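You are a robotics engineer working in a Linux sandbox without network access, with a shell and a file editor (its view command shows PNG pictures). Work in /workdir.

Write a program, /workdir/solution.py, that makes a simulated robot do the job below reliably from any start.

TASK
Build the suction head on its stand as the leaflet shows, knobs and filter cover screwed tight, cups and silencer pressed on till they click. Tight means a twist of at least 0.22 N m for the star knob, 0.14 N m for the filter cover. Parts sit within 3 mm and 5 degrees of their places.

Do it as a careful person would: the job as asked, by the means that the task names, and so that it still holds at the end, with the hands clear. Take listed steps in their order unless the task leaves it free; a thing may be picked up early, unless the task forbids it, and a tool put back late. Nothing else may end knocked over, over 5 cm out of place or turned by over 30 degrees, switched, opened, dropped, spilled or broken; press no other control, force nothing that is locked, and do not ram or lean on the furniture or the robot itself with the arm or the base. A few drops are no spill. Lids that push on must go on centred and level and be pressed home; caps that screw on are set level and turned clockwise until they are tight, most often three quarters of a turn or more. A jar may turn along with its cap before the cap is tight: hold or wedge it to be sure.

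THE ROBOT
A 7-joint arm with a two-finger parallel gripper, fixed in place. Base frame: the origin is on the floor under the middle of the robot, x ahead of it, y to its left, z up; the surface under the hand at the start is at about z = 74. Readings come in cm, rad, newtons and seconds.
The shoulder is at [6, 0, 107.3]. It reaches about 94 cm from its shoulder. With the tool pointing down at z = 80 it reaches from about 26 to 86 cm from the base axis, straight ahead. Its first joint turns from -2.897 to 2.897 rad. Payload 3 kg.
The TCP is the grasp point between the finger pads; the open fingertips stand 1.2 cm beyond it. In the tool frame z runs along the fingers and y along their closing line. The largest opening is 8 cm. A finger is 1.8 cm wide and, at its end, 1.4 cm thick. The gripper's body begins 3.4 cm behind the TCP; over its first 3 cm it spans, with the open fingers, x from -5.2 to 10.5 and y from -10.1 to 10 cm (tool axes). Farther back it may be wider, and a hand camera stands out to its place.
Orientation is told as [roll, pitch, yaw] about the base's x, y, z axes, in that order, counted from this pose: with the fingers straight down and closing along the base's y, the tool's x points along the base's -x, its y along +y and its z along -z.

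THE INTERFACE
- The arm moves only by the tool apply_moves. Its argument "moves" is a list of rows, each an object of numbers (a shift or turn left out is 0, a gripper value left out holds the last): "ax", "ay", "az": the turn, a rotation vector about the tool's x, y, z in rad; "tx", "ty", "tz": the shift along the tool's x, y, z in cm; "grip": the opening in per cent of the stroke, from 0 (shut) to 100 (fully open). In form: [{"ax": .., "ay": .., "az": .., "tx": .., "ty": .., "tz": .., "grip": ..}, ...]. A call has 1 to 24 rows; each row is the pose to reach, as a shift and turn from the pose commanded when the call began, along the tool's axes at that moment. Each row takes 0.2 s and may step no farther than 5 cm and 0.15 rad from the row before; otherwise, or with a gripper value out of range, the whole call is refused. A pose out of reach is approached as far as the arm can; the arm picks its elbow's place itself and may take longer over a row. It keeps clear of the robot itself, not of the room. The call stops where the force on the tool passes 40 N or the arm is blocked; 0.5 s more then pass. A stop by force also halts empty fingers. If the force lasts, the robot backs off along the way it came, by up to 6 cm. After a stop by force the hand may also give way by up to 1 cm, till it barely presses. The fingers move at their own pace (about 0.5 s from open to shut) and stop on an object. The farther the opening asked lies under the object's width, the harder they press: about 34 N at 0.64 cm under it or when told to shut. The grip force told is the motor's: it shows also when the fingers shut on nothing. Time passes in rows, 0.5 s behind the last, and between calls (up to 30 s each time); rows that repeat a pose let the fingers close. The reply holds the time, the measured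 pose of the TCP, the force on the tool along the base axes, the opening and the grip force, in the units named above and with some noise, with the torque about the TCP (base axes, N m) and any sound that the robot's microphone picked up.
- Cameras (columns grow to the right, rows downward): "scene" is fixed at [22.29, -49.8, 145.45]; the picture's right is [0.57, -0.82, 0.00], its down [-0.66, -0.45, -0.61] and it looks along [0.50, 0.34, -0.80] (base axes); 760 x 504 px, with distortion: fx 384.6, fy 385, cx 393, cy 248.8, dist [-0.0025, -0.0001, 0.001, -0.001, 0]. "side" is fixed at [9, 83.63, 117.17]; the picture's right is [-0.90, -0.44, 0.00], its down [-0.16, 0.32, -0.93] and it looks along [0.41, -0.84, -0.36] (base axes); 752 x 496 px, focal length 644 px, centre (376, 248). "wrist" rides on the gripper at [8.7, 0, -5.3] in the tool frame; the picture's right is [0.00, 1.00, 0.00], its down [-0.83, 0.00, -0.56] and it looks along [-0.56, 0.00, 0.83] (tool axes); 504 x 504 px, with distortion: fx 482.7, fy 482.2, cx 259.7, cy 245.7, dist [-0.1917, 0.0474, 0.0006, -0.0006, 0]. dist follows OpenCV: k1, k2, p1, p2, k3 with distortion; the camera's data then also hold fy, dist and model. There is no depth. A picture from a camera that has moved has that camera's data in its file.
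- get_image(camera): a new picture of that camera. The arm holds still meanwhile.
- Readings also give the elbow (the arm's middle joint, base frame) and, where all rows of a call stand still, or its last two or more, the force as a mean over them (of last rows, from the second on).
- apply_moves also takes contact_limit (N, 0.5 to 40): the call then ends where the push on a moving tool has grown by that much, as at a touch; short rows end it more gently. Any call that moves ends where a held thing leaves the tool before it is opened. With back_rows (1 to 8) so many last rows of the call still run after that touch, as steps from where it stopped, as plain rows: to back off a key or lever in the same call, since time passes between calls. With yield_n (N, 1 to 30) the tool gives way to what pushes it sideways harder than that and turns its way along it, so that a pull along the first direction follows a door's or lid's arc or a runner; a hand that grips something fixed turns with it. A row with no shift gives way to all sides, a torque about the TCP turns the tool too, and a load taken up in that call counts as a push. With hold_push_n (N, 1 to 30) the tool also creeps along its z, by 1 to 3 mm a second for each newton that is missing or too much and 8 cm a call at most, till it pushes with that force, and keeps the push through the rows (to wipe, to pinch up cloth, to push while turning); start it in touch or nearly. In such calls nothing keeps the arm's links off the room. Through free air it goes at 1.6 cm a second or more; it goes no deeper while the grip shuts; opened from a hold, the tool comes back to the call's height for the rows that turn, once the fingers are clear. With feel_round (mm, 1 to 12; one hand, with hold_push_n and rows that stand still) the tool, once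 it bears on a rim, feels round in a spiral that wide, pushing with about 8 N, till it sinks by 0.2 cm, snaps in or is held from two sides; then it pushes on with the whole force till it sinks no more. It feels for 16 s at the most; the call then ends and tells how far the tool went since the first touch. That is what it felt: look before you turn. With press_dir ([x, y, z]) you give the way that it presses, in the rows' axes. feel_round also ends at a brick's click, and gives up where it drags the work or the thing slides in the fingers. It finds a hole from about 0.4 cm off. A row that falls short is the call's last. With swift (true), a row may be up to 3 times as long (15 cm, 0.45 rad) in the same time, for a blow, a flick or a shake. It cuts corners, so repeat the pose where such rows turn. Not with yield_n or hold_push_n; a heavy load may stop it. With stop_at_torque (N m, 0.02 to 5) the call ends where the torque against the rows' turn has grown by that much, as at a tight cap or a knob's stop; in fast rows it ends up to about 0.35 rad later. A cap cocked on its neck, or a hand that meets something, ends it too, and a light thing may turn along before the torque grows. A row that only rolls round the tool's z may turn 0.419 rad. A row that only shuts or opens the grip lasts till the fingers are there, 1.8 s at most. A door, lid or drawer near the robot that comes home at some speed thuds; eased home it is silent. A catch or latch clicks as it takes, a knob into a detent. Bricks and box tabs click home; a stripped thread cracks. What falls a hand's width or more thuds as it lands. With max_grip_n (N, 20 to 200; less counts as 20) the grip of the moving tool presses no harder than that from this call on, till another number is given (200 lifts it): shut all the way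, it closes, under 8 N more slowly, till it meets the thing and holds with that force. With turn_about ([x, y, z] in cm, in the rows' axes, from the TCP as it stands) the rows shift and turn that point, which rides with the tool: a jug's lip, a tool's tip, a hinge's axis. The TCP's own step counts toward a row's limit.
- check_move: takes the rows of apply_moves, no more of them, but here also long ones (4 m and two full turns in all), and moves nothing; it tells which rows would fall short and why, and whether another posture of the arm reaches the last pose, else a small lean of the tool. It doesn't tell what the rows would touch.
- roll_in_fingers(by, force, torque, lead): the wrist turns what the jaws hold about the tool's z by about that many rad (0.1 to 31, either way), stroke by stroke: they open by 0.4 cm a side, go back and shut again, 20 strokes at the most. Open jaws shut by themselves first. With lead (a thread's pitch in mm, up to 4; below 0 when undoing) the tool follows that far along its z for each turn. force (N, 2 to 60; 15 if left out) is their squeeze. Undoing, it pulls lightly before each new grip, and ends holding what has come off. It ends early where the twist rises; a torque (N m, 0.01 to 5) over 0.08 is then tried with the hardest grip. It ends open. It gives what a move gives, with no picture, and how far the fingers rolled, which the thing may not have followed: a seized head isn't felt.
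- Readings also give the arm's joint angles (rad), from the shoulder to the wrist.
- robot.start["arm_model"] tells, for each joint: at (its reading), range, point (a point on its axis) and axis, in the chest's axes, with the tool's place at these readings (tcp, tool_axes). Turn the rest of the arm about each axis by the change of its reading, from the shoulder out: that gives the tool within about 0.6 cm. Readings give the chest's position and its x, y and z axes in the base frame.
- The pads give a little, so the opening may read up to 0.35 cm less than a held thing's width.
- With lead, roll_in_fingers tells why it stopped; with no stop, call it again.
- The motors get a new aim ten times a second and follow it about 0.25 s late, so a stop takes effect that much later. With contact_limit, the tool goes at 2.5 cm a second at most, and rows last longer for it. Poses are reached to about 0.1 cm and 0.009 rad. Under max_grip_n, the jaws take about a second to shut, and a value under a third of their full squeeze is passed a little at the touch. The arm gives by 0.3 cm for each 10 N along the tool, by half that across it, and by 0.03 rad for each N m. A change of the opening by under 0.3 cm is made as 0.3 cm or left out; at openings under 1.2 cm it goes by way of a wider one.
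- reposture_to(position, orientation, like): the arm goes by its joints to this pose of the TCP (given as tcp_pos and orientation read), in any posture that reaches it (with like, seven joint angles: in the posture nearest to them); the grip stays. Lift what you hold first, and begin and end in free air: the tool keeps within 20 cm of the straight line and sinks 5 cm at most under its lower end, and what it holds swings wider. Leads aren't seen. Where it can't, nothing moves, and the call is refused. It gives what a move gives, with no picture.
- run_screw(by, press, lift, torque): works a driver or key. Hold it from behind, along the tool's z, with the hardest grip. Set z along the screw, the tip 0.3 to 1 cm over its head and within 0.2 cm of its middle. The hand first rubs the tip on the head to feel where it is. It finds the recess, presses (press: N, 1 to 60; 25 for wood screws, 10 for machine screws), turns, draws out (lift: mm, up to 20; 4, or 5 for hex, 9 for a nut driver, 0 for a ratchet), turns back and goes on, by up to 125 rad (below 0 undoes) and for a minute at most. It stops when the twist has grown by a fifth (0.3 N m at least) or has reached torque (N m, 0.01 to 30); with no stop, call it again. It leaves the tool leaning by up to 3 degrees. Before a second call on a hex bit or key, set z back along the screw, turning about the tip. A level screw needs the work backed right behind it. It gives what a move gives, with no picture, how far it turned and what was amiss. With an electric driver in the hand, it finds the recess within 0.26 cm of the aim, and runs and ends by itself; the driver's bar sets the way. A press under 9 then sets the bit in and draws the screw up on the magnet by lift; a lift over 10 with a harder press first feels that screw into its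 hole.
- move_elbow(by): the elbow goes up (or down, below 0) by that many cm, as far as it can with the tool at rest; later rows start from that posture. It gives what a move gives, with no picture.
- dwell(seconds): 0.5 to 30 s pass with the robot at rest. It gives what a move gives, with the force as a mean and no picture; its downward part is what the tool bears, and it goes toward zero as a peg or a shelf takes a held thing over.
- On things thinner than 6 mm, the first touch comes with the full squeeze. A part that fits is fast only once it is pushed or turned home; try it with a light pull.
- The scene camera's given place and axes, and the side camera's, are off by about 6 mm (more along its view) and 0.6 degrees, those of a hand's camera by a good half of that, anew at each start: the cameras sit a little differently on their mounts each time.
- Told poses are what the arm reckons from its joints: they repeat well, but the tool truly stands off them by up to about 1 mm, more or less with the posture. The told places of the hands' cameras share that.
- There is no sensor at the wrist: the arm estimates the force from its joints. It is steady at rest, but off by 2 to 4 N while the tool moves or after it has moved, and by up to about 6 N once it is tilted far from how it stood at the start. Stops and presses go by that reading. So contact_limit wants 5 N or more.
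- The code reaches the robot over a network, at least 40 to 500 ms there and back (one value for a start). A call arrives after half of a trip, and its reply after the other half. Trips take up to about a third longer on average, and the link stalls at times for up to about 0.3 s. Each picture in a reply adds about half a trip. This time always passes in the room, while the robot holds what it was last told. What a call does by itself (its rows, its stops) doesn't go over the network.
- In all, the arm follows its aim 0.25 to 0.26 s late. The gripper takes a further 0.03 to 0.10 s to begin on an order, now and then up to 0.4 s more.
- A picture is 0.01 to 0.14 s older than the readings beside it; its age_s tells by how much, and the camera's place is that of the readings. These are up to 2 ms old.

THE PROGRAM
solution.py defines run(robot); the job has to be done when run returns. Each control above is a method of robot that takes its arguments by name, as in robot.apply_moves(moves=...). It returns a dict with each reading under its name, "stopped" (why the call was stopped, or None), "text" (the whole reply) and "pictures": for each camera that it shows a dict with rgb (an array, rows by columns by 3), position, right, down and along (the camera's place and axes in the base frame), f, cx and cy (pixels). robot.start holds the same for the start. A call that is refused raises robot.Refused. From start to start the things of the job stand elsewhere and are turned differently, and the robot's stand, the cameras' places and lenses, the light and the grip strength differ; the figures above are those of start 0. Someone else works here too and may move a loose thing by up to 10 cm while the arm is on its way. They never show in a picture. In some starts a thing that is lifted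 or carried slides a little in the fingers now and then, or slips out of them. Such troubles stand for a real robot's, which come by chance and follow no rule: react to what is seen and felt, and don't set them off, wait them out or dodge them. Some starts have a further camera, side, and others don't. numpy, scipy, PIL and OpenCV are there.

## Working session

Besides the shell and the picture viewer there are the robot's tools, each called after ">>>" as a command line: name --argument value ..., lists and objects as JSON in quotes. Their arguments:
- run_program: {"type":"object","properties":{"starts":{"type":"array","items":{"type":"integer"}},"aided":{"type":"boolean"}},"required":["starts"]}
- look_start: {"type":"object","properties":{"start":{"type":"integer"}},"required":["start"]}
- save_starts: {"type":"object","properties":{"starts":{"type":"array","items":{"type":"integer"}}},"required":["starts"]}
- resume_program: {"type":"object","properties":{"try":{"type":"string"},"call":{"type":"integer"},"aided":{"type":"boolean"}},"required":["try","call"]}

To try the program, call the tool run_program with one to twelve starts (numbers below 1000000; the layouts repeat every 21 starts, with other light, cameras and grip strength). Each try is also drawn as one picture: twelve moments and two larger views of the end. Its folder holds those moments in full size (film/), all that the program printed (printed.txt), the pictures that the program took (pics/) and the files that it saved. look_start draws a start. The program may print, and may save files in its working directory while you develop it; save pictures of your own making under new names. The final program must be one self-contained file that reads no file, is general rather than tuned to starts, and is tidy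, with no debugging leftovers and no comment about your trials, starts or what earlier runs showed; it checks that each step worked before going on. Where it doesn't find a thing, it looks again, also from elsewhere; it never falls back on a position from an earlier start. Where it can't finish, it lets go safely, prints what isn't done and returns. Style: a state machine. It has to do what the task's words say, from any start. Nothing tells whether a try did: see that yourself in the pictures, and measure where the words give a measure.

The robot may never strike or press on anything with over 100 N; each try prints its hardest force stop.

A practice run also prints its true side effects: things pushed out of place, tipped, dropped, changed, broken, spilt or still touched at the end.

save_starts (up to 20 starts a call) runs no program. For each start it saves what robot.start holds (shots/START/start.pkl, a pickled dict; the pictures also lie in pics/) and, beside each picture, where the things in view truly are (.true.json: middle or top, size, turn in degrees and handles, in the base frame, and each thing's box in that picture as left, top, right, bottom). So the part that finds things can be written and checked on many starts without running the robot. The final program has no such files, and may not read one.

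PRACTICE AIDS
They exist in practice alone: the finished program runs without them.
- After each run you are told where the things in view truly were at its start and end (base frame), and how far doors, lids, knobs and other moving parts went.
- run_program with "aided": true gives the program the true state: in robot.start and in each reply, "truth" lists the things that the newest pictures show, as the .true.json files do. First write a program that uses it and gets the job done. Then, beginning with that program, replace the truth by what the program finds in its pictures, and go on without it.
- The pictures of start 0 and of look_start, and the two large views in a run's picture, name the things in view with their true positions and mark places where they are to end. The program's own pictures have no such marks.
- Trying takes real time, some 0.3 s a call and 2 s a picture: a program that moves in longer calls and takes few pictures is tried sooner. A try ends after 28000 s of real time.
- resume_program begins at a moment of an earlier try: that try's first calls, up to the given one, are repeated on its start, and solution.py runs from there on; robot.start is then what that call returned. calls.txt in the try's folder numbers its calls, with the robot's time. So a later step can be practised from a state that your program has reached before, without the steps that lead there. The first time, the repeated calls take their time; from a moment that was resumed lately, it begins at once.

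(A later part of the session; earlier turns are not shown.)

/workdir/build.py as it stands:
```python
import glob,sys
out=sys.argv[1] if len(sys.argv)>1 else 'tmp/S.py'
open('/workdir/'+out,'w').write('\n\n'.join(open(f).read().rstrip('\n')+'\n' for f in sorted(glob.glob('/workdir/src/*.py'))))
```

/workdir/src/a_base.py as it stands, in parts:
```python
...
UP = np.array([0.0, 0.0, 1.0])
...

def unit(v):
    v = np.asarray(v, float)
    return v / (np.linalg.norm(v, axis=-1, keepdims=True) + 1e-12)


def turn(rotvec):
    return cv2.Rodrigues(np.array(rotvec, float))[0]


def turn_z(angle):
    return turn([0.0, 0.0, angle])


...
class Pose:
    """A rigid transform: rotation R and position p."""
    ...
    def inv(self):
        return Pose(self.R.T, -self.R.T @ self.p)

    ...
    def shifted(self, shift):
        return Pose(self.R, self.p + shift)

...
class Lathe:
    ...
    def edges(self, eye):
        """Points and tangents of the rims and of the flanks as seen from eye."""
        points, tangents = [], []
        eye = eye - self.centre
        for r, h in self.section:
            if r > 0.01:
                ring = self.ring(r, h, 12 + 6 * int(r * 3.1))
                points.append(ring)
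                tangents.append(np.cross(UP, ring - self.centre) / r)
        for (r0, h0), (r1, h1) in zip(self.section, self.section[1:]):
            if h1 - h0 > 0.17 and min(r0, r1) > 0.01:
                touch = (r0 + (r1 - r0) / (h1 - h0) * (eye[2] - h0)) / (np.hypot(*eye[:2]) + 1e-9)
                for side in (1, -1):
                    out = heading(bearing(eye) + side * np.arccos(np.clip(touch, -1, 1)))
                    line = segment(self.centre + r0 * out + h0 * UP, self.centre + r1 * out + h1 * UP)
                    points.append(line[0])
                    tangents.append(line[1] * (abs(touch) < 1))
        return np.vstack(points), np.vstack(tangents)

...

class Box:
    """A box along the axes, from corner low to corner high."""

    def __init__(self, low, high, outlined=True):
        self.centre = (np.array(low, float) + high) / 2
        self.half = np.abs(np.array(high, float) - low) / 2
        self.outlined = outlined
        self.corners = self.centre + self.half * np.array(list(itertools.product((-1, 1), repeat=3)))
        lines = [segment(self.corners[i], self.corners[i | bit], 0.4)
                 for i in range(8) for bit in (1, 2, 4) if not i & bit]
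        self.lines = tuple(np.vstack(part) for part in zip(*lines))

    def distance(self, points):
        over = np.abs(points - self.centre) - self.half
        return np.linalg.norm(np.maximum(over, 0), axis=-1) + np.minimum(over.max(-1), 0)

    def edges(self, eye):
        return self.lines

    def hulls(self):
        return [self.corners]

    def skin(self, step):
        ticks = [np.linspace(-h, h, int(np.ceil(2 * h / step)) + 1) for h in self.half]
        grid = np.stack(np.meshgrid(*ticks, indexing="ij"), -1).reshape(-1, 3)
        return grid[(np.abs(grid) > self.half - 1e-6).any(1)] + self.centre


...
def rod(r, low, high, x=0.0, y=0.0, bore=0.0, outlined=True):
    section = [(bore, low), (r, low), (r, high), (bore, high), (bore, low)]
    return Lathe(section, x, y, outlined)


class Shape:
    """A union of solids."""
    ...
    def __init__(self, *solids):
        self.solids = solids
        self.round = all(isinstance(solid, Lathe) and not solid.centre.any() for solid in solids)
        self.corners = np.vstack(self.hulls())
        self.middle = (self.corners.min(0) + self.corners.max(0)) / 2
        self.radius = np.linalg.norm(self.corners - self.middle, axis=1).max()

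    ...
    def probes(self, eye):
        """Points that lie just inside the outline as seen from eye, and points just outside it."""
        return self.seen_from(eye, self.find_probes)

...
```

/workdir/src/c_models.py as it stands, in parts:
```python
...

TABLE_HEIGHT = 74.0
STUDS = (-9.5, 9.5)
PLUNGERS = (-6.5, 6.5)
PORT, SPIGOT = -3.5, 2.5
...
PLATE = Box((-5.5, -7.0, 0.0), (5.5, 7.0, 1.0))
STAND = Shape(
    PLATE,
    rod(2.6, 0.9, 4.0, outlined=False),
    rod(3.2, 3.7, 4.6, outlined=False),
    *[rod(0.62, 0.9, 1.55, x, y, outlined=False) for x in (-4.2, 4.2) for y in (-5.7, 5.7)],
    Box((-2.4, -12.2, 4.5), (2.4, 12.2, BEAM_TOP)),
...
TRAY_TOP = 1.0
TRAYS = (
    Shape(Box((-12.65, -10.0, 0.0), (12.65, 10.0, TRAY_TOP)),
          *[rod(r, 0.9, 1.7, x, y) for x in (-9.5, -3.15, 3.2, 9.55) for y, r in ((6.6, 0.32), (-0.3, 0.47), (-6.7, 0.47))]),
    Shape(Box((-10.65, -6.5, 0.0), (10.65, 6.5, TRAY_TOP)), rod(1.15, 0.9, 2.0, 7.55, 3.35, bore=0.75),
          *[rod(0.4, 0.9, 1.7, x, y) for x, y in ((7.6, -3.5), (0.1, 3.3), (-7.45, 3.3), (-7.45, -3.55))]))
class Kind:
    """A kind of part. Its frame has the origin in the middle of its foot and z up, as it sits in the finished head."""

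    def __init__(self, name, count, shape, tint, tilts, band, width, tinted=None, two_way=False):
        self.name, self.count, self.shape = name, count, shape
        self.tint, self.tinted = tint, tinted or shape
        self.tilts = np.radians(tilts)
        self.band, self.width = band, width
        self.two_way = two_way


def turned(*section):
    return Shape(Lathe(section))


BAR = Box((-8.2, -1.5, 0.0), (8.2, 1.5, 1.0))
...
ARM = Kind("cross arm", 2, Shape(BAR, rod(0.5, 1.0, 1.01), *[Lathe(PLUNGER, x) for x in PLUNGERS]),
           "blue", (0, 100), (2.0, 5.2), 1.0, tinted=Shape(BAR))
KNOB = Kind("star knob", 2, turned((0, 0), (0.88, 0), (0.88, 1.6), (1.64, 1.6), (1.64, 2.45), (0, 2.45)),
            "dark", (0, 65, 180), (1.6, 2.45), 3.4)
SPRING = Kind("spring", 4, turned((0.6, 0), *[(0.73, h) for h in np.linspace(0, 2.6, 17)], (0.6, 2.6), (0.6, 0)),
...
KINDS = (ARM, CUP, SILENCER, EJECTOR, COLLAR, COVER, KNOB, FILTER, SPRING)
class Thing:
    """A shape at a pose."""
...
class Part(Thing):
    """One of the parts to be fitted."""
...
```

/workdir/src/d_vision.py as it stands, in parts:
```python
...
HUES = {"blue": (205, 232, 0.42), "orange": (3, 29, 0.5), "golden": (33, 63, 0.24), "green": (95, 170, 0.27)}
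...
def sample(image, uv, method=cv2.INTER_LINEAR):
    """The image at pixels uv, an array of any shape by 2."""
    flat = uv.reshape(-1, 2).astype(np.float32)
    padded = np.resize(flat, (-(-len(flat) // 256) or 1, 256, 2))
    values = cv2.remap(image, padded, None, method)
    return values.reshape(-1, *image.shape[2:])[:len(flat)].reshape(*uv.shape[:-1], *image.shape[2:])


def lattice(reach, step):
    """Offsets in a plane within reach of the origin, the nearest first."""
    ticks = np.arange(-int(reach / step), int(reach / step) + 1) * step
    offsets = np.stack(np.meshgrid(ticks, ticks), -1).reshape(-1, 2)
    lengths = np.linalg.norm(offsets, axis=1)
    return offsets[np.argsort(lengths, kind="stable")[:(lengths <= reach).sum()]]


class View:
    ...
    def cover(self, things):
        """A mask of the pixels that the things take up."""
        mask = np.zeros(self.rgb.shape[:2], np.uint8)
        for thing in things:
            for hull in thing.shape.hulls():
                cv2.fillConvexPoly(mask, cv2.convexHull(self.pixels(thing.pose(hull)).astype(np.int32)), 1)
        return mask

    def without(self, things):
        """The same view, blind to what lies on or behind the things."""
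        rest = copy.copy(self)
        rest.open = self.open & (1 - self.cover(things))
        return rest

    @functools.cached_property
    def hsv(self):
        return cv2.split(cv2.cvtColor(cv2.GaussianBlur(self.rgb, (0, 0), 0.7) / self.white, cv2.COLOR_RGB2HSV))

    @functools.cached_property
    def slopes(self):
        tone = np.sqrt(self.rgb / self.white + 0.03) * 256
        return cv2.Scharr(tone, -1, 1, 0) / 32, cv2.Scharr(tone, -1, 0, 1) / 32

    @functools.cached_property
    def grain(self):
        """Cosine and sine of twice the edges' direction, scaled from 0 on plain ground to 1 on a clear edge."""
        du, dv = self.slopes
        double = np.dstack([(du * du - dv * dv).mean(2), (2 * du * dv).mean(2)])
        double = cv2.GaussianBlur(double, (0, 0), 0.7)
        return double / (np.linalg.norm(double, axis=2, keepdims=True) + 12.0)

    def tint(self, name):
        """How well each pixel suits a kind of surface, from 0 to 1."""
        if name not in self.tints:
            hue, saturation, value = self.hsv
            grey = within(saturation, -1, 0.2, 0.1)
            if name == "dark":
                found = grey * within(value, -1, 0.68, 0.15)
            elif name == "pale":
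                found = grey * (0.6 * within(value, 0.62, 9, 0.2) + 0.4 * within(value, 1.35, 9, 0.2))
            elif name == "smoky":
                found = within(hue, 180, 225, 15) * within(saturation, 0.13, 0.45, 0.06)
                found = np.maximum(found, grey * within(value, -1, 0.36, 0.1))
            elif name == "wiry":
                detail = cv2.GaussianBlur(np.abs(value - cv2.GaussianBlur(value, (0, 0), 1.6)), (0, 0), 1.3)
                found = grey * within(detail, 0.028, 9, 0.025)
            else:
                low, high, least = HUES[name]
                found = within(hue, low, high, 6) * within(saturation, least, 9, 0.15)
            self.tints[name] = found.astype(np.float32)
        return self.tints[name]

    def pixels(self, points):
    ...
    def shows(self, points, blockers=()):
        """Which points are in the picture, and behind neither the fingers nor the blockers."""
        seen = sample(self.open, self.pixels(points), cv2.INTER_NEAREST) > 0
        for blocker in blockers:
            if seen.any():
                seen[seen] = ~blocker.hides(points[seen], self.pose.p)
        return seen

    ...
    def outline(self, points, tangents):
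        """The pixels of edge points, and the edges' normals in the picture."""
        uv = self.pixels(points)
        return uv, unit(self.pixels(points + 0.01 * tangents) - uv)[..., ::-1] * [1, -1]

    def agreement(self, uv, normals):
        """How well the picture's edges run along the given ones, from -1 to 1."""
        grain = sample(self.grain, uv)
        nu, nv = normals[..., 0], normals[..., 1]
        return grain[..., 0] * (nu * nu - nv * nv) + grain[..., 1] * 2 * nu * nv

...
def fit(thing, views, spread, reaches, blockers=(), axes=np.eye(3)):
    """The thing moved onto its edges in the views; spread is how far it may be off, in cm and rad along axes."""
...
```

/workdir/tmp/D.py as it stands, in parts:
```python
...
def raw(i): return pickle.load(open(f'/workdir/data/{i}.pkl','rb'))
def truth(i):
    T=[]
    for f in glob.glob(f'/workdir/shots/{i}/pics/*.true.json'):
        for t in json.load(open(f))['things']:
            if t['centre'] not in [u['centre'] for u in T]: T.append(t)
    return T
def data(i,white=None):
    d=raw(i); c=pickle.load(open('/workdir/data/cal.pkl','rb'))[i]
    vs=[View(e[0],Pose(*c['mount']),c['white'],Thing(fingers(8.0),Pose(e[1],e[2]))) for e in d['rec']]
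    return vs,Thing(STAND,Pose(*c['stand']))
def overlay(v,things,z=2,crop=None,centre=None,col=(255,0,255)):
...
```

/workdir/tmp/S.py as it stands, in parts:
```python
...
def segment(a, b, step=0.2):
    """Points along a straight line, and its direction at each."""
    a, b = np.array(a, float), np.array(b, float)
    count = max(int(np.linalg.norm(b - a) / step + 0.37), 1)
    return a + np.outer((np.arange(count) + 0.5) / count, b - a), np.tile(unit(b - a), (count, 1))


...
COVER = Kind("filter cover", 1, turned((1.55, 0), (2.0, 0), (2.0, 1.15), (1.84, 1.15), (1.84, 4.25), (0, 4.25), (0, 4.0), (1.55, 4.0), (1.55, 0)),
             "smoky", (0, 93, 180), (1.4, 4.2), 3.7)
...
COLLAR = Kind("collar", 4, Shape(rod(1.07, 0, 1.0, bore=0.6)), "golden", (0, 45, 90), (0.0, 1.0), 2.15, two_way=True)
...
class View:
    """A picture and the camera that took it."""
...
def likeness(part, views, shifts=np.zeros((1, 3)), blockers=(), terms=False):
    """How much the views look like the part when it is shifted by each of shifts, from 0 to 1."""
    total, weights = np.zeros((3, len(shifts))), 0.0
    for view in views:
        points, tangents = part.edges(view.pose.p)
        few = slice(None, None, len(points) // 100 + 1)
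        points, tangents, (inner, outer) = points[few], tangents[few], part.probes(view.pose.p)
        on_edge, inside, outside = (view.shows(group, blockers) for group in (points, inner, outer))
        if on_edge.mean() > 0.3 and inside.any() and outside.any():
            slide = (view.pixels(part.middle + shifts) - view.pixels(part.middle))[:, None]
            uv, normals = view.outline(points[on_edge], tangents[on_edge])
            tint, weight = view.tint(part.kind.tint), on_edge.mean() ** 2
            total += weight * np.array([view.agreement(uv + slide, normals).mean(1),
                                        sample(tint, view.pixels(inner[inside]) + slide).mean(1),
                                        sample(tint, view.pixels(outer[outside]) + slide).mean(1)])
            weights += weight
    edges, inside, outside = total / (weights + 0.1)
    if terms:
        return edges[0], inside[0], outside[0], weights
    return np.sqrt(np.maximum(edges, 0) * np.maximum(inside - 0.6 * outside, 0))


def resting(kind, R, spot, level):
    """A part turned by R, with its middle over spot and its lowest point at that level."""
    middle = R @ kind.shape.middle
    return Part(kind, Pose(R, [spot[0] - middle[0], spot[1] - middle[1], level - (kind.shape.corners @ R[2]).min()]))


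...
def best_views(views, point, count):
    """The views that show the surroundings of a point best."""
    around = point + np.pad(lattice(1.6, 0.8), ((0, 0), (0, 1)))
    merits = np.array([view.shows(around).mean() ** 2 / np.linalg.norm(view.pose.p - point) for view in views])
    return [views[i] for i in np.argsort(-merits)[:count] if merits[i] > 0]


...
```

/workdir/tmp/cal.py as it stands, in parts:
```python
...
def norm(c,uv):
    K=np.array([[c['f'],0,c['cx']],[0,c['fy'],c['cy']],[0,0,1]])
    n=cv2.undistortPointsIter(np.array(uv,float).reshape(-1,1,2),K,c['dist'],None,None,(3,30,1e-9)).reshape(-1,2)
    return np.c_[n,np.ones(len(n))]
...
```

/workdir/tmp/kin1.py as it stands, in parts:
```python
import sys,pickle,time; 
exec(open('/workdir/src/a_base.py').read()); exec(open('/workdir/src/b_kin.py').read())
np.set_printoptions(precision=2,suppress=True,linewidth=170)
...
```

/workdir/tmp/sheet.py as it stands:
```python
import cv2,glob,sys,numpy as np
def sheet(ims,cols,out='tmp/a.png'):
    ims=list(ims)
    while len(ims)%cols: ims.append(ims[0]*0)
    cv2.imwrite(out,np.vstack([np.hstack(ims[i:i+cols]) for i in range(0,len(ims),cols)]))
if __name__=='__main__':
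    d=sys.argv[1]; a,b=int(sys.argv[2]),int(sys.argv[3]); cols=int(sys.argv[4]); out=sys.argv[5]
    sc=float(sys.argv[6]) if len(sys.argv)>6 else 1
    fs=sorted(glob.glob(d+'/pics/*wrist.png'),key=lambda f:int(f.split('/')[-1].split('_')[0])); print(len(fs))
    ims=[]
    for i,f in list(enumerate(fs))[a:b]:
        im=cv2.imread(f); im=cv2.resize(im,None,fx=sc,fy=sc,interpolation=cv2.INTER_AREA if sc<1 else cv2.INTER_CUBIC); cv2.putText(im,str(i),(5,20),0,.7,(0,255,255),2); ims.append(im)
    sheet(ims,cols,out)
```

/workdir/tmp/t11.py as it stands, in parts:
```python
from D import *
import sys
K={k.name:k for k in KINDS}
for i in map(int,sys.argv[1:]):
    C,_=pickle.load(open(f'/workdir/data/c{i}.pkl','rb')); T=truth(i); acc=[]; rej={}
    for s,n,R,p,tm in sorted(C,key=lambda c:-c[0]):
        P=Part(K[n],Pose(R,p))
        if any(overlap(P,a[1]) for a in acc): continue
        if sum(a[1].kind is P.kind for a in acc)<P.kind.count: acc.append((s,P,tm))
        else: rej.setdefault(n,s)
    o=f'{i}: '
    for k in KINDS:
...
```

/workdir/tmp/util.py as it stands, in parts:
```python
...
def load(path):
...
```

View /workdir/tmp/a.png

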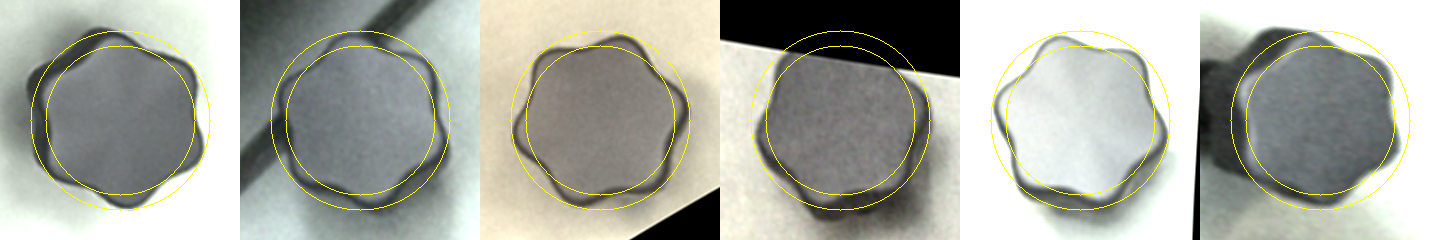

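```bash
cd /workdir; python3 - <<'E'
import re
p='src/a_base.py'; s=open(p).read()
s=s.replace('''                ring = self.ring(r, h, 12 + 6 * int(r * 3.1))
                points.append(ring)
                tangents.append(np.cross(UP, ring - self.centre) / r)
''','''                ring = self.ring(r, h, 12 + 6 * int(r * 3.1))
                points.append(ring)
                tangents.append(unit(np.roll(ring, -1, 0) - np.roll(ring, 1, 0)))
''')
s=s.replace('''class Box:
''','''class Star(Lathe):
    """A disc with six lobes."""

    def swell(self, points):
        return 1 + 0.085 * np.cos(6 * np.arctan2(points[..., 1:2], points[..., :1])) * np.array([1, 1, 0])

    def distance(self, points):
        return super().distance(points / self.swell(points))

    def ring(self, r, h, count):
        points = super().ring(r, h, count)
        return points * self.swell(points)

    def edges(self, eye):
        rims = [self.ring(self.radius, h, 60) for h in (self.low, self.high)]
        return np.vstack(rims), np.vstack([unit(np.roll(rim, -1, 0) - np.roll(rim, 1, 0)) for rim in rims])


class Box:
''')
s=s.replace("self.round = all(isinstance(solid, Lathe) and not","self.round = all(type(solid) is Lathe and not")
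open(p,'w').write(s)
p='src/c_models.py'; s=open(p).read()
s=s.replace('''KNOB = Kind("star knob", 2, turned((0, 0), (0.88, 0), (0.88, 1.6), (1.64, 1.6), (1.64, 2.45), (0, 2.45)),
            "dark", (0, 65, 180), (1.6, 2.45), 3.4)''','''KNOB = Kind("star knob", 2, Shape(rod(0.88, 0, 1.6), Star([(0, 1.6), (1.63, 1.6), (1.63, 2.45), (0, 2.45)])),
            "dark", (0, 65, 180), (1.6, 2.45), 3.4, period=np.pi / 3)''')
s=s.replace("tinted=None, two_way=False):","tinted=None, two_way=False, period=0.0):")
s=s.replace("        self.two_way = two_way\n","        self.two_way, self.period = two_way, period\n")
s=s.replace('"blue", (0, 100), (2.0, 5.2), 1.0, tinted=Shape(BAR))','"blue", (0, 100), (2.0, 5.2), 1.0, tinted=Shape(BAR), period=np.pi)')
open(p,'w').write(s)
p='src/d_vision.py'; s=open(p).read()
s=s.replace('''    def tint(self, name):''','''    @functools.cached_property
    def busy(self):
        return cv2.GaussianBlur(np.linalg.norm(self.grain, axis=2), (0, 0), 1.0)

    @functools.cached_property
    def bare(self):
        """A mask of the wide stretches of plain grey."""
        plain = cv2.morphologyEx(((self.busy < 0.45) & (self.hsv[1] < 0.13)).astype(np.uint8), cv2.MORPH_OPEN, np.ones((9, 9)))
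        _, labels, stats, _ = cv2.connectedComponentsWithStats(plain)
        return plain & (stats[:, 4] > 6000)[labels]

    def traced(self, things):
        """A mask of the pixels on and next to the things' edges."""
        mask = np.zeros_like(self.open)
        for thing in things:
            points, tangents = thing.edges(self.pose.p)
            strokes = self.pixels(np.stack([points - 0.3 * tangents, points + 0.3 * tangents], 1))
            cv2.polylines(mask, np.round(strokes).astype(np.int32), False, 1, 8)
        return mask

    def tint(self, name):''')
open(p,'w').write(s)
E
cat > src/d_vision2.py <<'E'
# ---------------------------------------------------------------- finding things

def flat(offsets):
    return np.pad(offsets, ((0, 0), (0, 1)))


def likeness(part, views, shifts=np.zeros((1, 3)), blockers=(), terms=False):
    """How much the views look like the part when it is shifted by each of shifts, from 0 to 1."""
    total, weights = np.zeros((3, len(shifts))), 0.0
    for view in views:
        points, tangents = part.edges(view.pose.p)
        few = slice(None, None, len(points) // 100 + 1)
        points, tangents, (inner, outer) = points[few], tangents[few], part.probes(view.pose.p)
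        seen = view.shows(np.vstack([points, inner, outer]), blockers)
        on_edge, inside, outside = np.split(seen, [len(points), len(points) + len(inner)])
        if on_edge.mean() > 0.3 and inside.any() and outside.any():
            slide = (view.pixels(part.middle + shifts) - view.pixels(part.middle))[:, None]
            uv, normals = view.outline(points[on_edge], tangents[on_edge])
            tint, weight = view.tint(part.kind.tint), on_edge.mean() ** 2
            total += weight * np.array([view.agreement(uv + slide, normals).mean(1),
                                        sample(tint, view.pixels(inner[inside]) + slide).mean(1),
                                        sample(tint, view.pixels(outer[outside]) + slide).mean(1)])
            weights += weight
    edges, inside, outside = total / (weights + 0.1)
    if terms:
        return edges[0], inside[0], outside[0], weights
    return np.sqrt(np.maximum(edges, 0) * np.maximum(inside - 0.6 * outside, 0))


def resting(kind, R, spot, level):
    """A part turned by R, with its middle over spot and its lowest point at that level."""
    middle = R @ kind.shape.middle
    return Part(kind, Pose(R, [spot[0] - middle[0], spot[1] - middle[1], level - (kind.shape.corners @ R[2]).min()]))


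def attitudes(kind, tilt):
    """The turns of a kind of part that rests at that tilt."""
    if abs(np.sin(tilt)) < 0.01:
        yaws = np.arange(0, kind.period + 0.01, 0.7 / kind.shape.radius / max(1.0, 4 / kind.shape.radius))
    else:
        yaws = np.arange(0, np.pi if kind.two_way and tilt > 1.5 else 2 * np.pi, min(np.pi / 8, 0.8 / kind.shape.radius))
    return [turn_z(yaw) @ turn([tilt, 0.0, 0.0]) for yaw in yaws]


def best_views(views, point, count):
    """The views that show the surroundings of a point best."""
    around = point + flat(lattice(1.6, 0.8))
    merits = np.array([view.shows(around).mean() ** 2 / np.linalg.norm(view.pose.p - point) for view in views])
    return [views[i] for i in np.argsort(-merits)[:count] if merits[i] > 0]


def match(kind, views, spot, levels, reach=1.3):
    """The part of that kind near spot that the views show best, and its likeness: (likeness, part)."""
    shifts, nudges = flat(lattice(reach, 0.22)), flat(lattice(0.25, 0.08))
    best = (-1.0, None)
    for tilt in kind.tilts:
        tried = []
        for R, level in itertools.product(attitudes(kind, tilt), levels):
            part = resting(kind, R, spot, level)
            scores = likeness(part, views, shifts)
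            tried.append((scores.max(), part.at(part.pose.shifted(shifts[scores.argmax()]))))
        for _, part in sorted(tried, key=first, reverse=True)[:2]:
            part = part.at(part.pose.shifted(nudges[likeness(part, views, nudges).argmax()]))
            if tilt or kind.period:
                fitted = fit(part, views, [0.3, 0.3, 0.1, 0.15, 0.15, 0.15] if tilt else [0.3, 0.3, 0.03, 1e-3, 1e-3, 0.15], (4, 3, 3, 2))
                part = max(part, fitted, key=lambda option: likeness(option, views)[0])
            best = max(best, (likeness(part, views)[0] - 0.03 * bool(tilt), part), key=first)
        if best[0] > 0.8:
            break
    return best


class Plan:
    """A grid on the table's plane, in the stand's axes."""

    CELL = 0.4

    def __init__(self, frame):
        self.frame = frame
        x, y = np.meshgrid(np.arange(-32, 50, self.CELL), np.arange(-70, 70, self.CELL), indexing="ij")
        self.points = frame(np.stack([x, y, 0 * x], -1))
        self.corner = np.array([x[0, 0], y[0, 0]])

    def index(self, points):
        """Column and row of the points' cells."""
        return ((self.frame.inv(points)[..., :2] - self.corner) / self.CELL)[..., ::-1]

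    def at(self, cells, points):
        return sample(cells.astype(np.float32), self.index(points), cv2.INTER_NEAREST)

    def peak(self, cells):
        return self.points.reshape(-1, 3)[cells.argmax()]

    def mean(self, views, images, height):
        """The mean of the views' images at each cell, lifted to that height; 0 where nothing is seen."""
        total, count = 0.0, 1e-6
        for view, image in zip(views, images):
            uv = view.pixels(self.points + height * UP)
            seen = sample(view.open, uv, cv2.INTER_NEAREST)
            total, count = total + seen * sample(image.astype(np.float32), uv), count + seen
        return (total / count).astype(np.float32)

    def disc(self, radius):
        size = 2 * int(radius / self.CELL + 0.5) + 1
        return cv2.getStructuringElement(cv2.MORPH_ELLIPSE, (size, size))


def find_trays(plan, views):
    dark = plan.mean(views, [view.tint("dark") for view in views], TRAY_TOP)
    offsets = np.moveaxis(np.mgrid[-48:49, -48:49], 0, -1) * plan.CELL
    trays = []
    for shape in TRAYS:
        best = (0.5, None)
        for yaw in np.arange(0, np.pi, 0.05):
            outside = (np.abs(offsets @ turn_z(yaw)[:2, :2]) - shape.solids[0].half[:2]).max(-1)
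            body, border = (outside < 0) & (outside > -2.5), (outside > 0.2) & (outside < 1.8)
            scores = cv2.filter2D(dark, -1, body / body.sum() - border / border.sum(), borderType=cv2.BORDER_CONSTANT)
            best = max(best, (scores.max(), Pose(plan.frame.R @ turn_z(yaw), plan.peak(scores))), key=first)
        if best[1]:
            near = best_views(views, best[1].p, 5)
            board = fit(Thing(Shape(shape.solids[0]), best[1]), near, [1, 1, 0.02, 1e-4, 1e-4, 0.1], (10, 5, 3, 2))
            options = [Thing(shape, board.pose @ Pose(turn_z(yaw))) for yaw in (0.0, np.pi)]
            trays.append(max(options, key=lambda tray: sum(view.agreement(*view.outline(*tray.edges(view.pose.p))).mean()
                                                           for view in near)))
    return trays


def find_table(plan, views):
    """The cells of the table's top: the hull of the widest stretch that looks bare."""
    bare = plan.mean(views, [view.bare for view in views], 0.0) > 0.7
    _, labels, stats, _ = cv2.connectedComponentsWithStats(cv2.morphologyEx(bare.astype(np.uint8), cv2.MORPH_OPEN, plan.disc(1.2)))
    widest = cv2.findNonZero((labels == 1 + stats[1:, 4].argmax()).astype(np.uint8))
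    return cv2.fillConvexPoly(np.zeros(bare.shape, np.uint8), cv2.convexHull(widest), 1)


def carve(plan, views, known):
    """Per cell, the height above which some view looked through to the bare table or to a known thing."""
    clear = [view.bare | cv2.dilate(view.cover(known), np.ones((9, 9))) for view in views]
    ground = plan.mean(views, clear, 0.0) > 0.55
    heights = np.full(ground.shape, TALLEST, np.float32)
    for view, image in zip(views, clear):
        seen = sample(image & view.open, view.pixels(plan.points), cv2.INTER_NEAREST) & ground
        rise, (column, row) = view.pose.p[2] - plan.frame.p[2], plan.index(view.pose.p)
        for height in np.arange(0.0, min(TALLEST, rise - 3.0), 1.0):
            s = 1 - height / rise
            free = cv2.warpAffine(seen * 255, np.array([[s, 0, (1 - s) * column], [0, s, (1 - s) * row]]), seen.shape[::-1]) > 250
            heights[free] = np.minimum(heights[free], height)
    return heights


def overlap(a, b):
    return min(a.distance(b.middle), b.distance(a.middle), np.linalg.norm(a.middle - b.middle) - 0.9) < 0.3


def candidates(kind, plan, views, unexplained, allowed, levels_at):
    """Scored parts of a kind wherever its tint shows in the views, outside what is explained otherwise."""
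    grey = kind.tint not in HUES
    images = [view.tint(kind.tint) * (view.busy * mask if grey else 1.0) for view, mask in zip(views, unexplained)]
    disc = plan.disc(min(kind.shape.radius, 2.0) - 0.3)
    clues = cv2.filter2D(plan.mean(views, images, 1.0 + 0.3 * kind.shape.middle[2]) * allowed, -1, disc / disc.sum())
    clues, found = cv2.GaussianBlur(clues, (0, 0), 1.0), []
    while len(found) < kind.count + 8 and clues.max() > 0.05:
        sure = sorted((clue for score, _, clue in found if score > 0.55), reverse=True)
        if len(sure) >= kind.count and clues.max() < 0.5 * sure[kind.count - 1]:
            break
        clue, spot = clues.max(), plan.peak(clues)
        if kind is ARM:
            labels = cv2.connectedComponents((clues > 0.7 * clue).astype(np.uint8))[1]
            patch = labels == labels.flat[clues.argmax()]
            spot = plan.points[patch].mean(0)
            clues[cv2.dilate(patch.astype(np.uint8), plan.disc(2.0)) > 0] = 0
        clues[np.linalg.norm(plan.points - spot, axis=2) < 2.0] = 0
        score, part = match(kind, best_views(views, spot + UP, 4), spot, levels_at(spot))
        found.append((score, part, clue))
        if score > 0.5:
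            clues[part.distance(plan.points + UP) < 1.0] = 0
    return found
E
python3 - <<'E'
p='/workdir/src/a_base.py'; s=open(p).read()
s=s.replace('''def unit(v):''','''def first(pair):
    return pair[0]


def unit(v):''')
open(p,'w').write(s)
p='/workdir/src/c_models.py'; s=open(p).read()
s=s.replace("TABLE_HEIGHT = 74.0\n","TABLE_HEIGHT = 74.0\nTALLEST = 32.0\n")
open(p,'w').write(s)
E
python3 build.py; cd tmp; cat > t10.py <<'E'
from D import *
import sys
cv2.setNumThreads(1)
BEAM=Shape(*STAND.solids[1:])
def det(i):
    vs0,st=data(i); t=time.time()
    vs=[v.without([Thing(BEAM,st.pose)]) for v in vs0]
    plan=Plan(st.pose); trays=find_trays(plan,vs)
    sup=[Thing(Shape(t.shape.solids[0]),t.pose) for t in trays]+[Thing(Shape(PLATE),st.pose)]
    table=find_table(plan,vs); H=carve(plan,vs0,[st]+trays)*table; t1=time.time()
    allowed=cv2.erode(table,plan.disc(.4))&(1-cv2.dilate((H>8).astype(np.uint8),plan.disc(1.)))
    def levels(spot):
        d=min((np.abs(s.pose.inv(spot))-s.shape.solids[0].half)[:2].max() for s in sup)
        return [st.pose.p[2]+h for h,ok in ((0,d>-1.5),(1,d<1.5)) if ok]
    C=[]; un=[1-v.traced(trays+[st]) for v in vs]; acc=[]
    for k in KINDS:
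        F=candidates(k,plan,vs,un,allowed,levels)
        C+=[(s,p.kind.name,p.pose.R,p.pose.p,likeness(p,best_views(vs,p.middle,4),terms=True),c) for s,p,c in F]
        sure=[p for s,p,c in sorted(F,key=first,reverse=True)[:k.count] if s>.65]; acc+=sure
        un=[u&(1-cv2.dilate(v.cover(sure),np.ones((7,7)))) for u,v in zip(un,vs)]
    pickle.dump((C,[(t.pose.R,t.pose.p) for t in trays],H,table),open(f'/workdir/data/c{i}.pkl','wb')); print(i,len(trays),len(C),'%.0fs %.0fs'%(t1-t,time.time()-t),flush=True)
if __name__=='__main__':
    for i in map(int,sys.argv[1:]): det(i)
E
sed -i 's/C,_=pickle.load(open(f.\/workdir\/data\/c{i}.pkl.,.rb.));/C=pickle.load(open(f"\/workdir\/data\/c{i}.pkl","rb"))[0];/; s/for s,n,R,p,tm in/for s,n,R,p,tm,cl in/' t11.py
export OMP_NUM_THREADS=1 OPENBLAS_NUM_THREADS=1; (python3 t10.py 1 3 5 7 9 11 13 15 17 19 21 & python3 t10.py 2 4 6 8 10 12 14 16 18 20; wait) | tr '\n' ';'; echo; python3 t11.py `seq 1 21`
```

```text
1 2 71 3s 21s;3 2 68 2s 17s;2 2 73 3s 42s;4 2 69 2s 18s;5 2 77 2s 38s;6 2 76 2s 33s;7 2 79 2s 26s;9 2 65 2s 17s;8 2 72 2s 25s;11 2 74 2s 21s;10 2 79 2s 30s;13 2 71 2s 28s;12 2 77 2s 34s;15 2 75 2s 31s;14 2 73 2s 33s;17 2 74 2s 31s;16 2 76 2s 23s;19 2 76 2s 22s;18 2 73 2s 30s;21 2 76 2s 27s;20 2 60 2s 14s;
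1: cro[86 82 |0] cup[92 92 92 90 |0] sil[83(t95) |0] eje[88 |28] col[88 88 87 87 |72] fil[26 |25] sta[76 68 |29] fil[35? |32] spr[78 72 63 54 |36] 
2: cro[88 44(e1.6) |33] cup[92 88 83 80(t57/59) |0] sil[82(t90) |0] eje[89 |27] col[90 89 87 87 |73] fil[28 |21] sta[83 81 |31] fil[36?(t90) |33] spr[72 43? 39? 32? |27] 
3: cro[87 83 |0] cup[91 91 90 |0] sil[76(t85) |0] eje[90 |25] col[88 80 75 74?(t51) |49] fil[28 |28] sta[83 30?(t55) |29] fil[22?(t88) |18] spr[79 72 70 34? |27] 
4: cro[87 87 |5] cup[90 86 72(e0.3) |0] sil[85(t96) |0] eje[73(t91/91) |27] col[90 88 78 75 |75] fil[26(t89) |23] sta[83 31? |29] fil[30? |22] spr[39? 32? 30? 30? |27] 
5: cro[48(e0.8) 40? |40] cup[92 91 90 |0] sil[92 |0] eje[91 |24] col[92 91 89 80 |72] fil[25(t93) |22] sta[86 60 |29] fil[53(t87/90) |28] spr[84 82 81 35? |28] 
6: cro[43(e2.3) 40(e2.3) |37] cup[93 92 90 89 |0] sil[78(t90) |0] eje[29?(t90) |26] col[90 88 88 83 |74] fil[50 |24] sta[74 31? |30] fil[27?(t94) |23] spr[38? 30? 29? 27? |25] 
7: cro[81 49(e1.0) |43] cup[93 91 90 |0] sil[77(t89) |0] eje[90 |37] col[91 91 89 86 |55] fil[26(t93) |24] sta[81 80 |34] fil[58 |17] spr[76 74 67 40? |29] 
8: cro[83 33? |30] cup[91 89 89 79(e0.9)(t54/0) |0] sil[77(t93) |0] eje[90 |0] col[85 77(t45/43) 74?(t45) 69?(t45) |54] fil[55 |27] sta[82 81 |29] fil[32?(t90) |32] spr[79 77 73 61(e0.3) |38] 
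9: cro[7? |0] cup[91 90 40(t59) |0] sil[|0] eje[31? |0] col[90 90 89 82 |0] fil[24(t93) |20] sta[85 30?(t65) |22] fil[33?(t87) |15] spr[74 71 23?(t90) 19? |17] 
10: cro[87 40(e1.5) |31] cup[91 91 91 48(e2.0)(t54/0) |0] sil[|0] eje[87 |28] col[89 88 87 84 |72] fil[27(t92) |26] sta[81 81 |28] fil[48 |34] spr[69 44(t87/90) 37?(t101) 35? |32] 
11: cro[84 58(e0.3) |41] cup[92 89 89 39(e2.4)(t62/0) |0] sil[87 |0] eje[91 |26] col[90 89 88 87 |65] fil[27 |22] sta[78 29?(t65) |23] fil[45 |24] spr[76 75 64 33? |32] 
12: cro[76 31? |30] cup[90 90 88 56(e1.8)(t50/0) |0] sil[74(t90) |0] eje[25?(t90) |22] col[88 88 76 65?(t52) |44] fil[25 |24] sta[81 80 |32] fil[49 |22] spr[64 37? 26? 23? |23] 
13: cro[86 43(e1.5) |24] cup[92 91 90 89 |0] sil[77(t89) |0] eje[88 |30] col[90 88(e0.3) 88(e0.3) 86 |62] fil[52 |29] sta[84 30? |30] fil[57 |27] spr[67 39? 27? 27? |26] 
14: cro[43(e2.3) 36(e0.9) |34] cup[90 89 89 60(t58) |0] sil[|0] eje[74(t91/91) |0] col[90 90 78(t45/45) 77(t45/45) |0] fil[29(t91) |26] sta[31?(t65) 27?(t64) |25] fil[51 |13] spr[69 64 57? 49(t90/90) |48] 
15: cro[85 46(e1.0) |37] cup[93 92 90 89 |0] sil[61 |0] eje[28?(t90) |26] col[92 90 89 86 |74] fil[42 |22] sta[84 84 |30] fil[29? |22] spr[37?(t100) 31? 29? 28? |24] 
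16: cro[88 59(e0.4) |18] cup[89 84(t56/56) 74 |0] sil[88 |0] eje[27?(t90) |25] col[91 88 84 75 |75] fil[54 |25] sta[83 68 |30] fil[63 |30] spr[77 72 40? 34?(t95) |29] 
17: cro[39(e1.0) 36? |20] cup[91 90 89 69(t50) |57] sil[91 |0] eje[89 |29] col[90 89 89 88 |75] fil[50 |26] sta[69 48?(t180) |30] fil[36?(t82) |35] spr[77 74 71 55 |40] 
18: cro[89 35? |22] cup[91 90 90 |0] sil[61(t82) |0] eje[87 |24] col[91 88 85 80 |70] fil[38(t91) |28] sta[79 74 |39] fil[65 |31] spr[68 67 56 42(t90/90) |35] 
19: cro[86 44? |43] cup[93 93 92 48(e1.7)(t57/0) |0] sil[90 |0] eje[91 |28] col[91 90 90 89 |65] fil[55 |22] sta[61 35? |31] fil[47 |30] spr[82 76 75 75 |35] 
20: cro[87 84 |0] cup[91 90 90 76(t60/60) |0] sil[90 |0] eje[73(t93/91) |0] col[87 86 77 67?(t52) |44] fil[23(t92) |23] sta[82 81 |36] fil[52 |36] spr[79 77 68 57(t88/90) |43] 
21: cro[86 47(e1.0) |31] cup[92 90 90 88 |0] sil[83(t90) |0] eje[90 |27] col[90 90 86 67?(t49) |50] fil[24(t93) |23] sta[80 36? |30] fil[16?(t90) |15] spr[80 76 70 38? |28] 
```

```bash
cd /workdir/tmp; cat > t16.py <<'E'
from D import *
import sys
ims=[]
for i in map(int,sys.argv[1].split(',')):
    C,tr,H,table=pickle.load(open(f'/workdir/data/c{i}.pkl','rb'))[:4]
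    im=cv2.applyColorMap(np.clip(H*8,0,255).astype(np.uint8),cv2.COLORMAP_JET); im[table==0]=0; im[(H==0)&(table>0)]=90
    c=pickle.load(open('/workdir/data/cal.pkl','rb'))[i]; plan=Plan(Pose(*c['stand']))
    for t in truth(i): cv2.circle(im,tuple(plan.index(np.array(t['centre'])).astype(int)),2,(255,255,255),-1)
    cv2.putText(im,str(i),(2,15),0,.5,(0,255,255)); ims.append(im)
sheet(ims,4,'/workdir/tmp/a.png')
E
python3 t16.py 1,2,3,4,5,6,9,12,14,15,17,20
```

```text
(no output)
```

View /workdir/tmp/a.png

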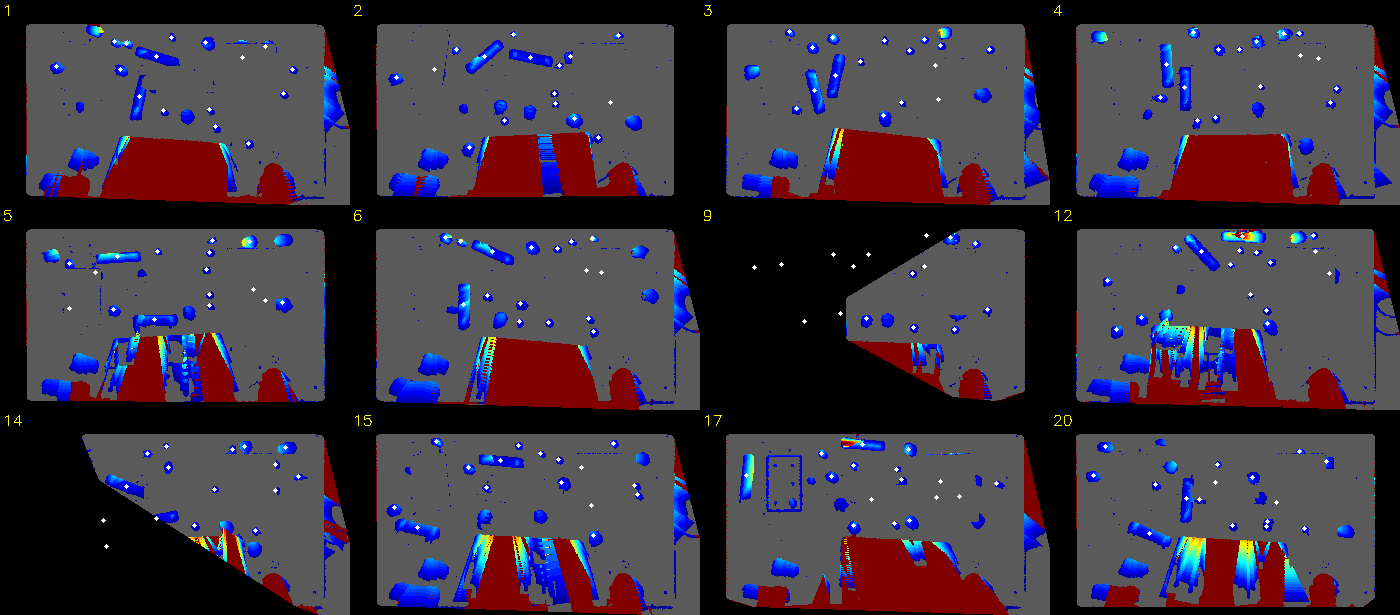

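```bash
cd /workdir/tmp; cat > t17.py <<'E'
from D import *
from scipy.optimize import minimize
ims=[]
def board(st,x):
    P=st.pose@Pose(turn_z(x[2])@turn([0,x[3],0]),[x[0],x[1],0]); W,Hh=x[4],x[5]
    L=[segment((0,-W/2,0),(0,W/2,0),.5),segment((0,-W/2,Hh),(0,W/2,Hh),.5),segment((0,-W/2,0),(0,-W/2,Hh),.5),segment((0,W/2,0),(0,W/2,Hh),.5)]
    return P(np.vstack([l[0] for l in L])),np.vstack([l[1] for l in L])@P.R.T
for i,x0 in ((1,(23,0.5,-.07)),(3,(21,1,-.13)),(4,(21.7,2,0))):
    vs,st=data(i); sc=View(raw(i)['start']['pictures']['scene']); 
    def cost(x,sig):
        p,t=board(st,x); tot=0
        for v in vs[:13]+[sc]:
            s=v.shows(p)
            if s.sum()<3: continue
            if not hasattr(v,'G'): v.G={}
            if sig not in v.G: v.G[sig]=cv2.GaussianBlur(v.grain,(0,0),sig)*sig
            uv,n=v.outline(p[s],t[s]); g=sample(v.G[sig],uv); tot+=(g[:,0]*(n[:,0]**2-n[:,1]**2)+g[:,1]*2*n[:,0]*n[:,1]).sum()
        return -tot
    best=None
    for lean in (.15,.3):
      for W in (38,42):
        x=np.array([*x0,lean,W,30.])
        for sig in (8,4,2,1):
            r=minimize(cost,x,args=(sig,),method='Nelder-Mead',options=dict(initial_simplex=np.vstack([x,x+np.diag([.15,.15,.006,.01,.2,.3])*sig]),maxfev=250)); x=r.x
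        if best is None or r.fun<best[0]: best=(r.fun,x)
    print(i,round(best[0]),best[1].round(3).tolist()); p,t=board(st,best[1])
    for v in (sc,vs[8],vs[9],vs[11]):
        im=overlay(v,[],1)
        for u in v.pixels(p): cv2.circle(im,tuple(u.round().astype(int)),1,(255,0,255),-1)
        ims.append(cv2.resize(im[:504,150:654] if v is sc else im,(380,380)))
sheet(ims,4,'/workdir/tmp/a.png')
E
python3 t17.py
```

```text
1 -646 [24.54, -0.948, -0.069, 0.524, 42.317, 30.909]
3 -638 [22.055, 4.408, -0.118, 0.466, 42.017, 19.836]
4 -683 [22.551, 3.879, 0.017, 0.524, 42.319, 30.95]
```

View /workdir/tmp/a.png

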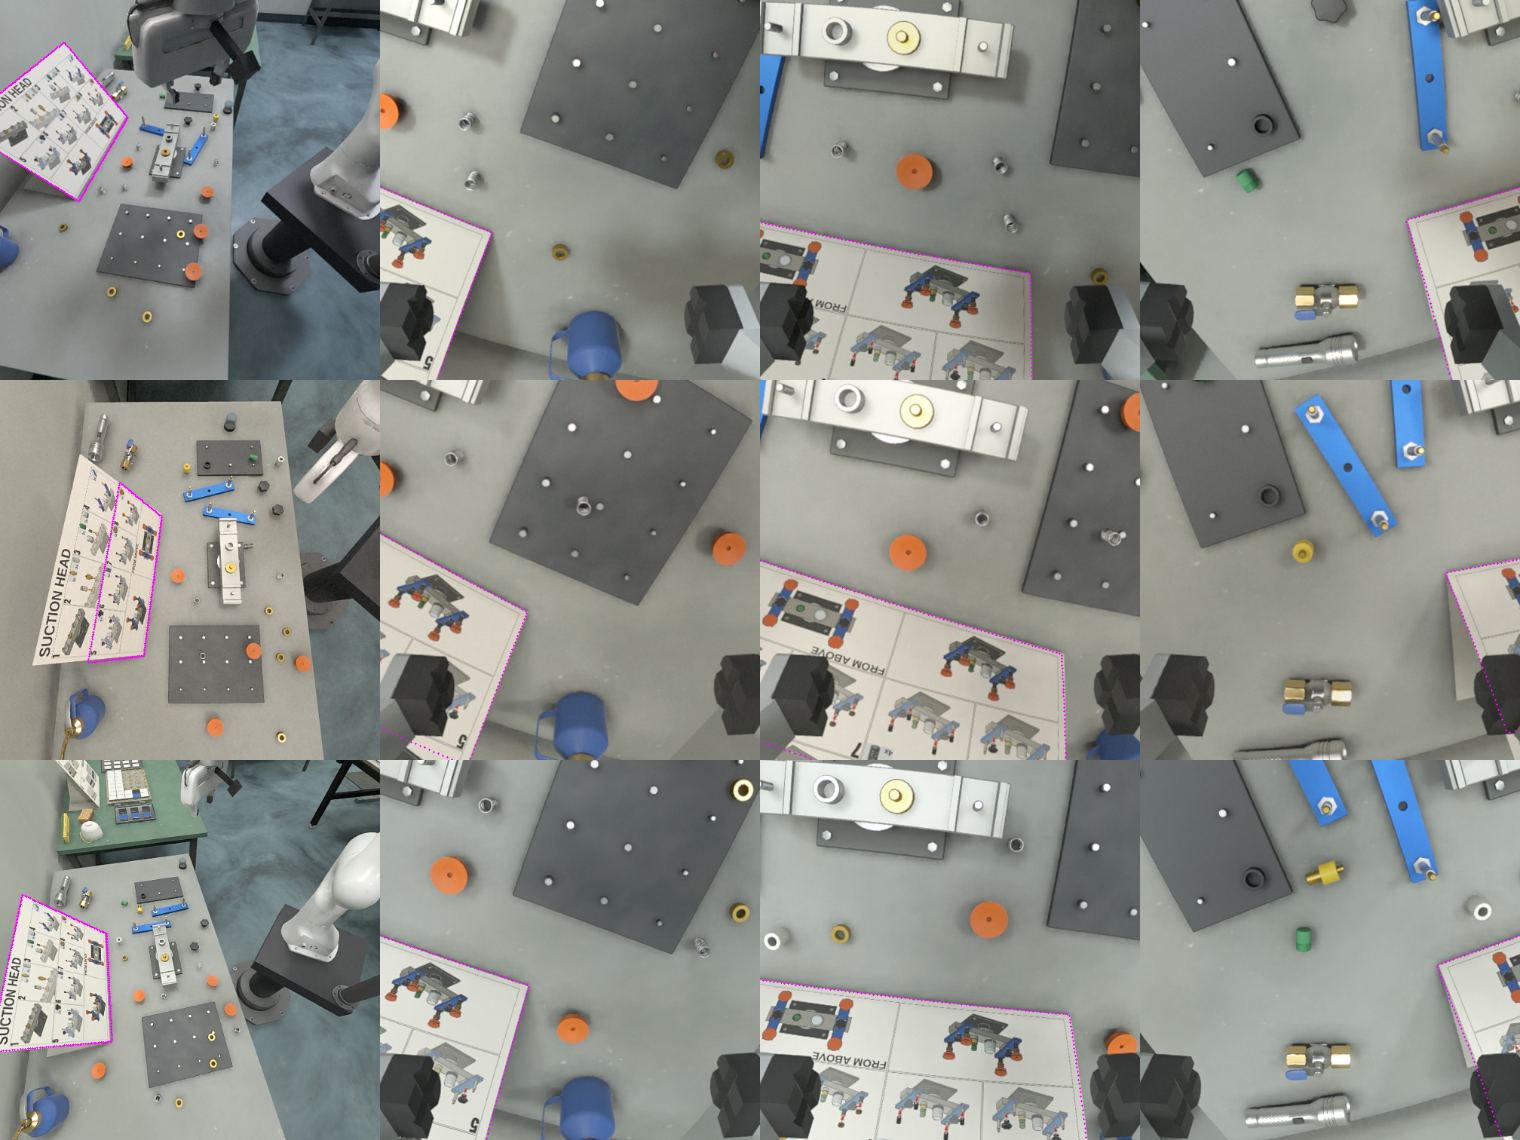

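```bash
cd /workdir/tmp; cat > t18.py <<'E'
from D import *
K={k.name:k for k in KINDS}; ims=[]
for i in (6,8,13,15,16,17,19):
    C=pickle.load(open(f'/workdir/data/c{i}.pkl','rb'))[0]; vs,st=data(i)
    s,n,R,p,tm,cl=max((c for c in C if c[1]==COVER.name),key=first); P=Part(COVER,Pose(R,p)); print(i,round(s,2),np.array(tm),st.pose.inv(p))
    bv=best_views(vs,P.middle,3)
    for v in bv[:2]:
        ims.append(overlay(v,[],2,170,P.middle))
    ims.append(overlay(bv[1],[P],2,170))
    v=bv[1]; c=v.pixels(P.middle); 
    for f in (v.tint('smoky'),v.hsv[1]*3): ims.append(cv2.cvtColor(cv2.resize(np.clip(cv2.getRectSubPix(f,(85,85),tuple(c))*255,0,255).astype(np.uint8),(170,170)),cv2.COLOR_GRAY2BGR))
    T=[t['centre'] for t in truth(i)]
    s,n,R,p,tm,cl=max((c for c in C if c[1]==COLLAR.name and np.linalg.norm(np.array(T)-c[3],axis=1).min()>3),key=first); P=Part(COLLAR,Pose(R,p)); print('   ',round(s,2),np.array(tm),st.pose.inv(p),P.pose.axis)
    for v in best_views(vs,P.middle,3): ims.append(overlay(v,[P],2,170))
sheet(ims,8,'/workdir/tmp/a.png')
E
python3 t18.py
```

```text
6 0.51 [0.72 0.38 0.02 3.68] [12.82 -9.84 -0.  ]
    0.74 [0.69 0.95 0.15 2.  ] [ 30.23 -32.62   0.76] [0.65 0.27 0.71]
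8 0.56 [0.7  0.46 0.03 4.  ] [ -0.69 -23.65  -0.  ]
    0.74 [0.68 0.95 0.13 2.  ] [ 30.07 -32.55   0.76] [0.65 0.27 0.71]
13 0.53 [0.66 0.48 0.09 3.79] [ 11.54 -13.96  -0.  ]
    0.63 [0.57 0.91 0.25 3.  ] [ 29.96 -32.98   0.8 ] [ 0.73 -0.24  0.65]
15 0.43 [0.76 0.26 0.03 3.6 ] [  9.94 -16.16  -0.  ]
    0.75 [0.7  0.95 0.16 2.  ] [ 30.13 -32.61   0.76] [0.65 0.27 0.71]
16 0.54 [0.72 0.44 0.05 3.88] [ 15.77 -31.48   0.  ]
    0.75 [0.72 0.95 0.18 2.  ] [ 28.07 -38.56   0.76] [0.65 0.27 0.71]
17 0.51 [0.63 0.47 0.13 3.44] [  5.26 -13.98   0.  ]
    0.76 [0.72 0.91 0.07 1.  ] [ 30.   -32.75   0.82] [ 0.77 -0.27  0.58]
19 0.55 [0.74 0.47 0.09 3.96] [  6.3  -20.95  -0.  ]
    0.66 [0.59 0.94 0.23 2.  ] [ 30.02 -32.63   0.76] [0.61 0.41 0.67]
```

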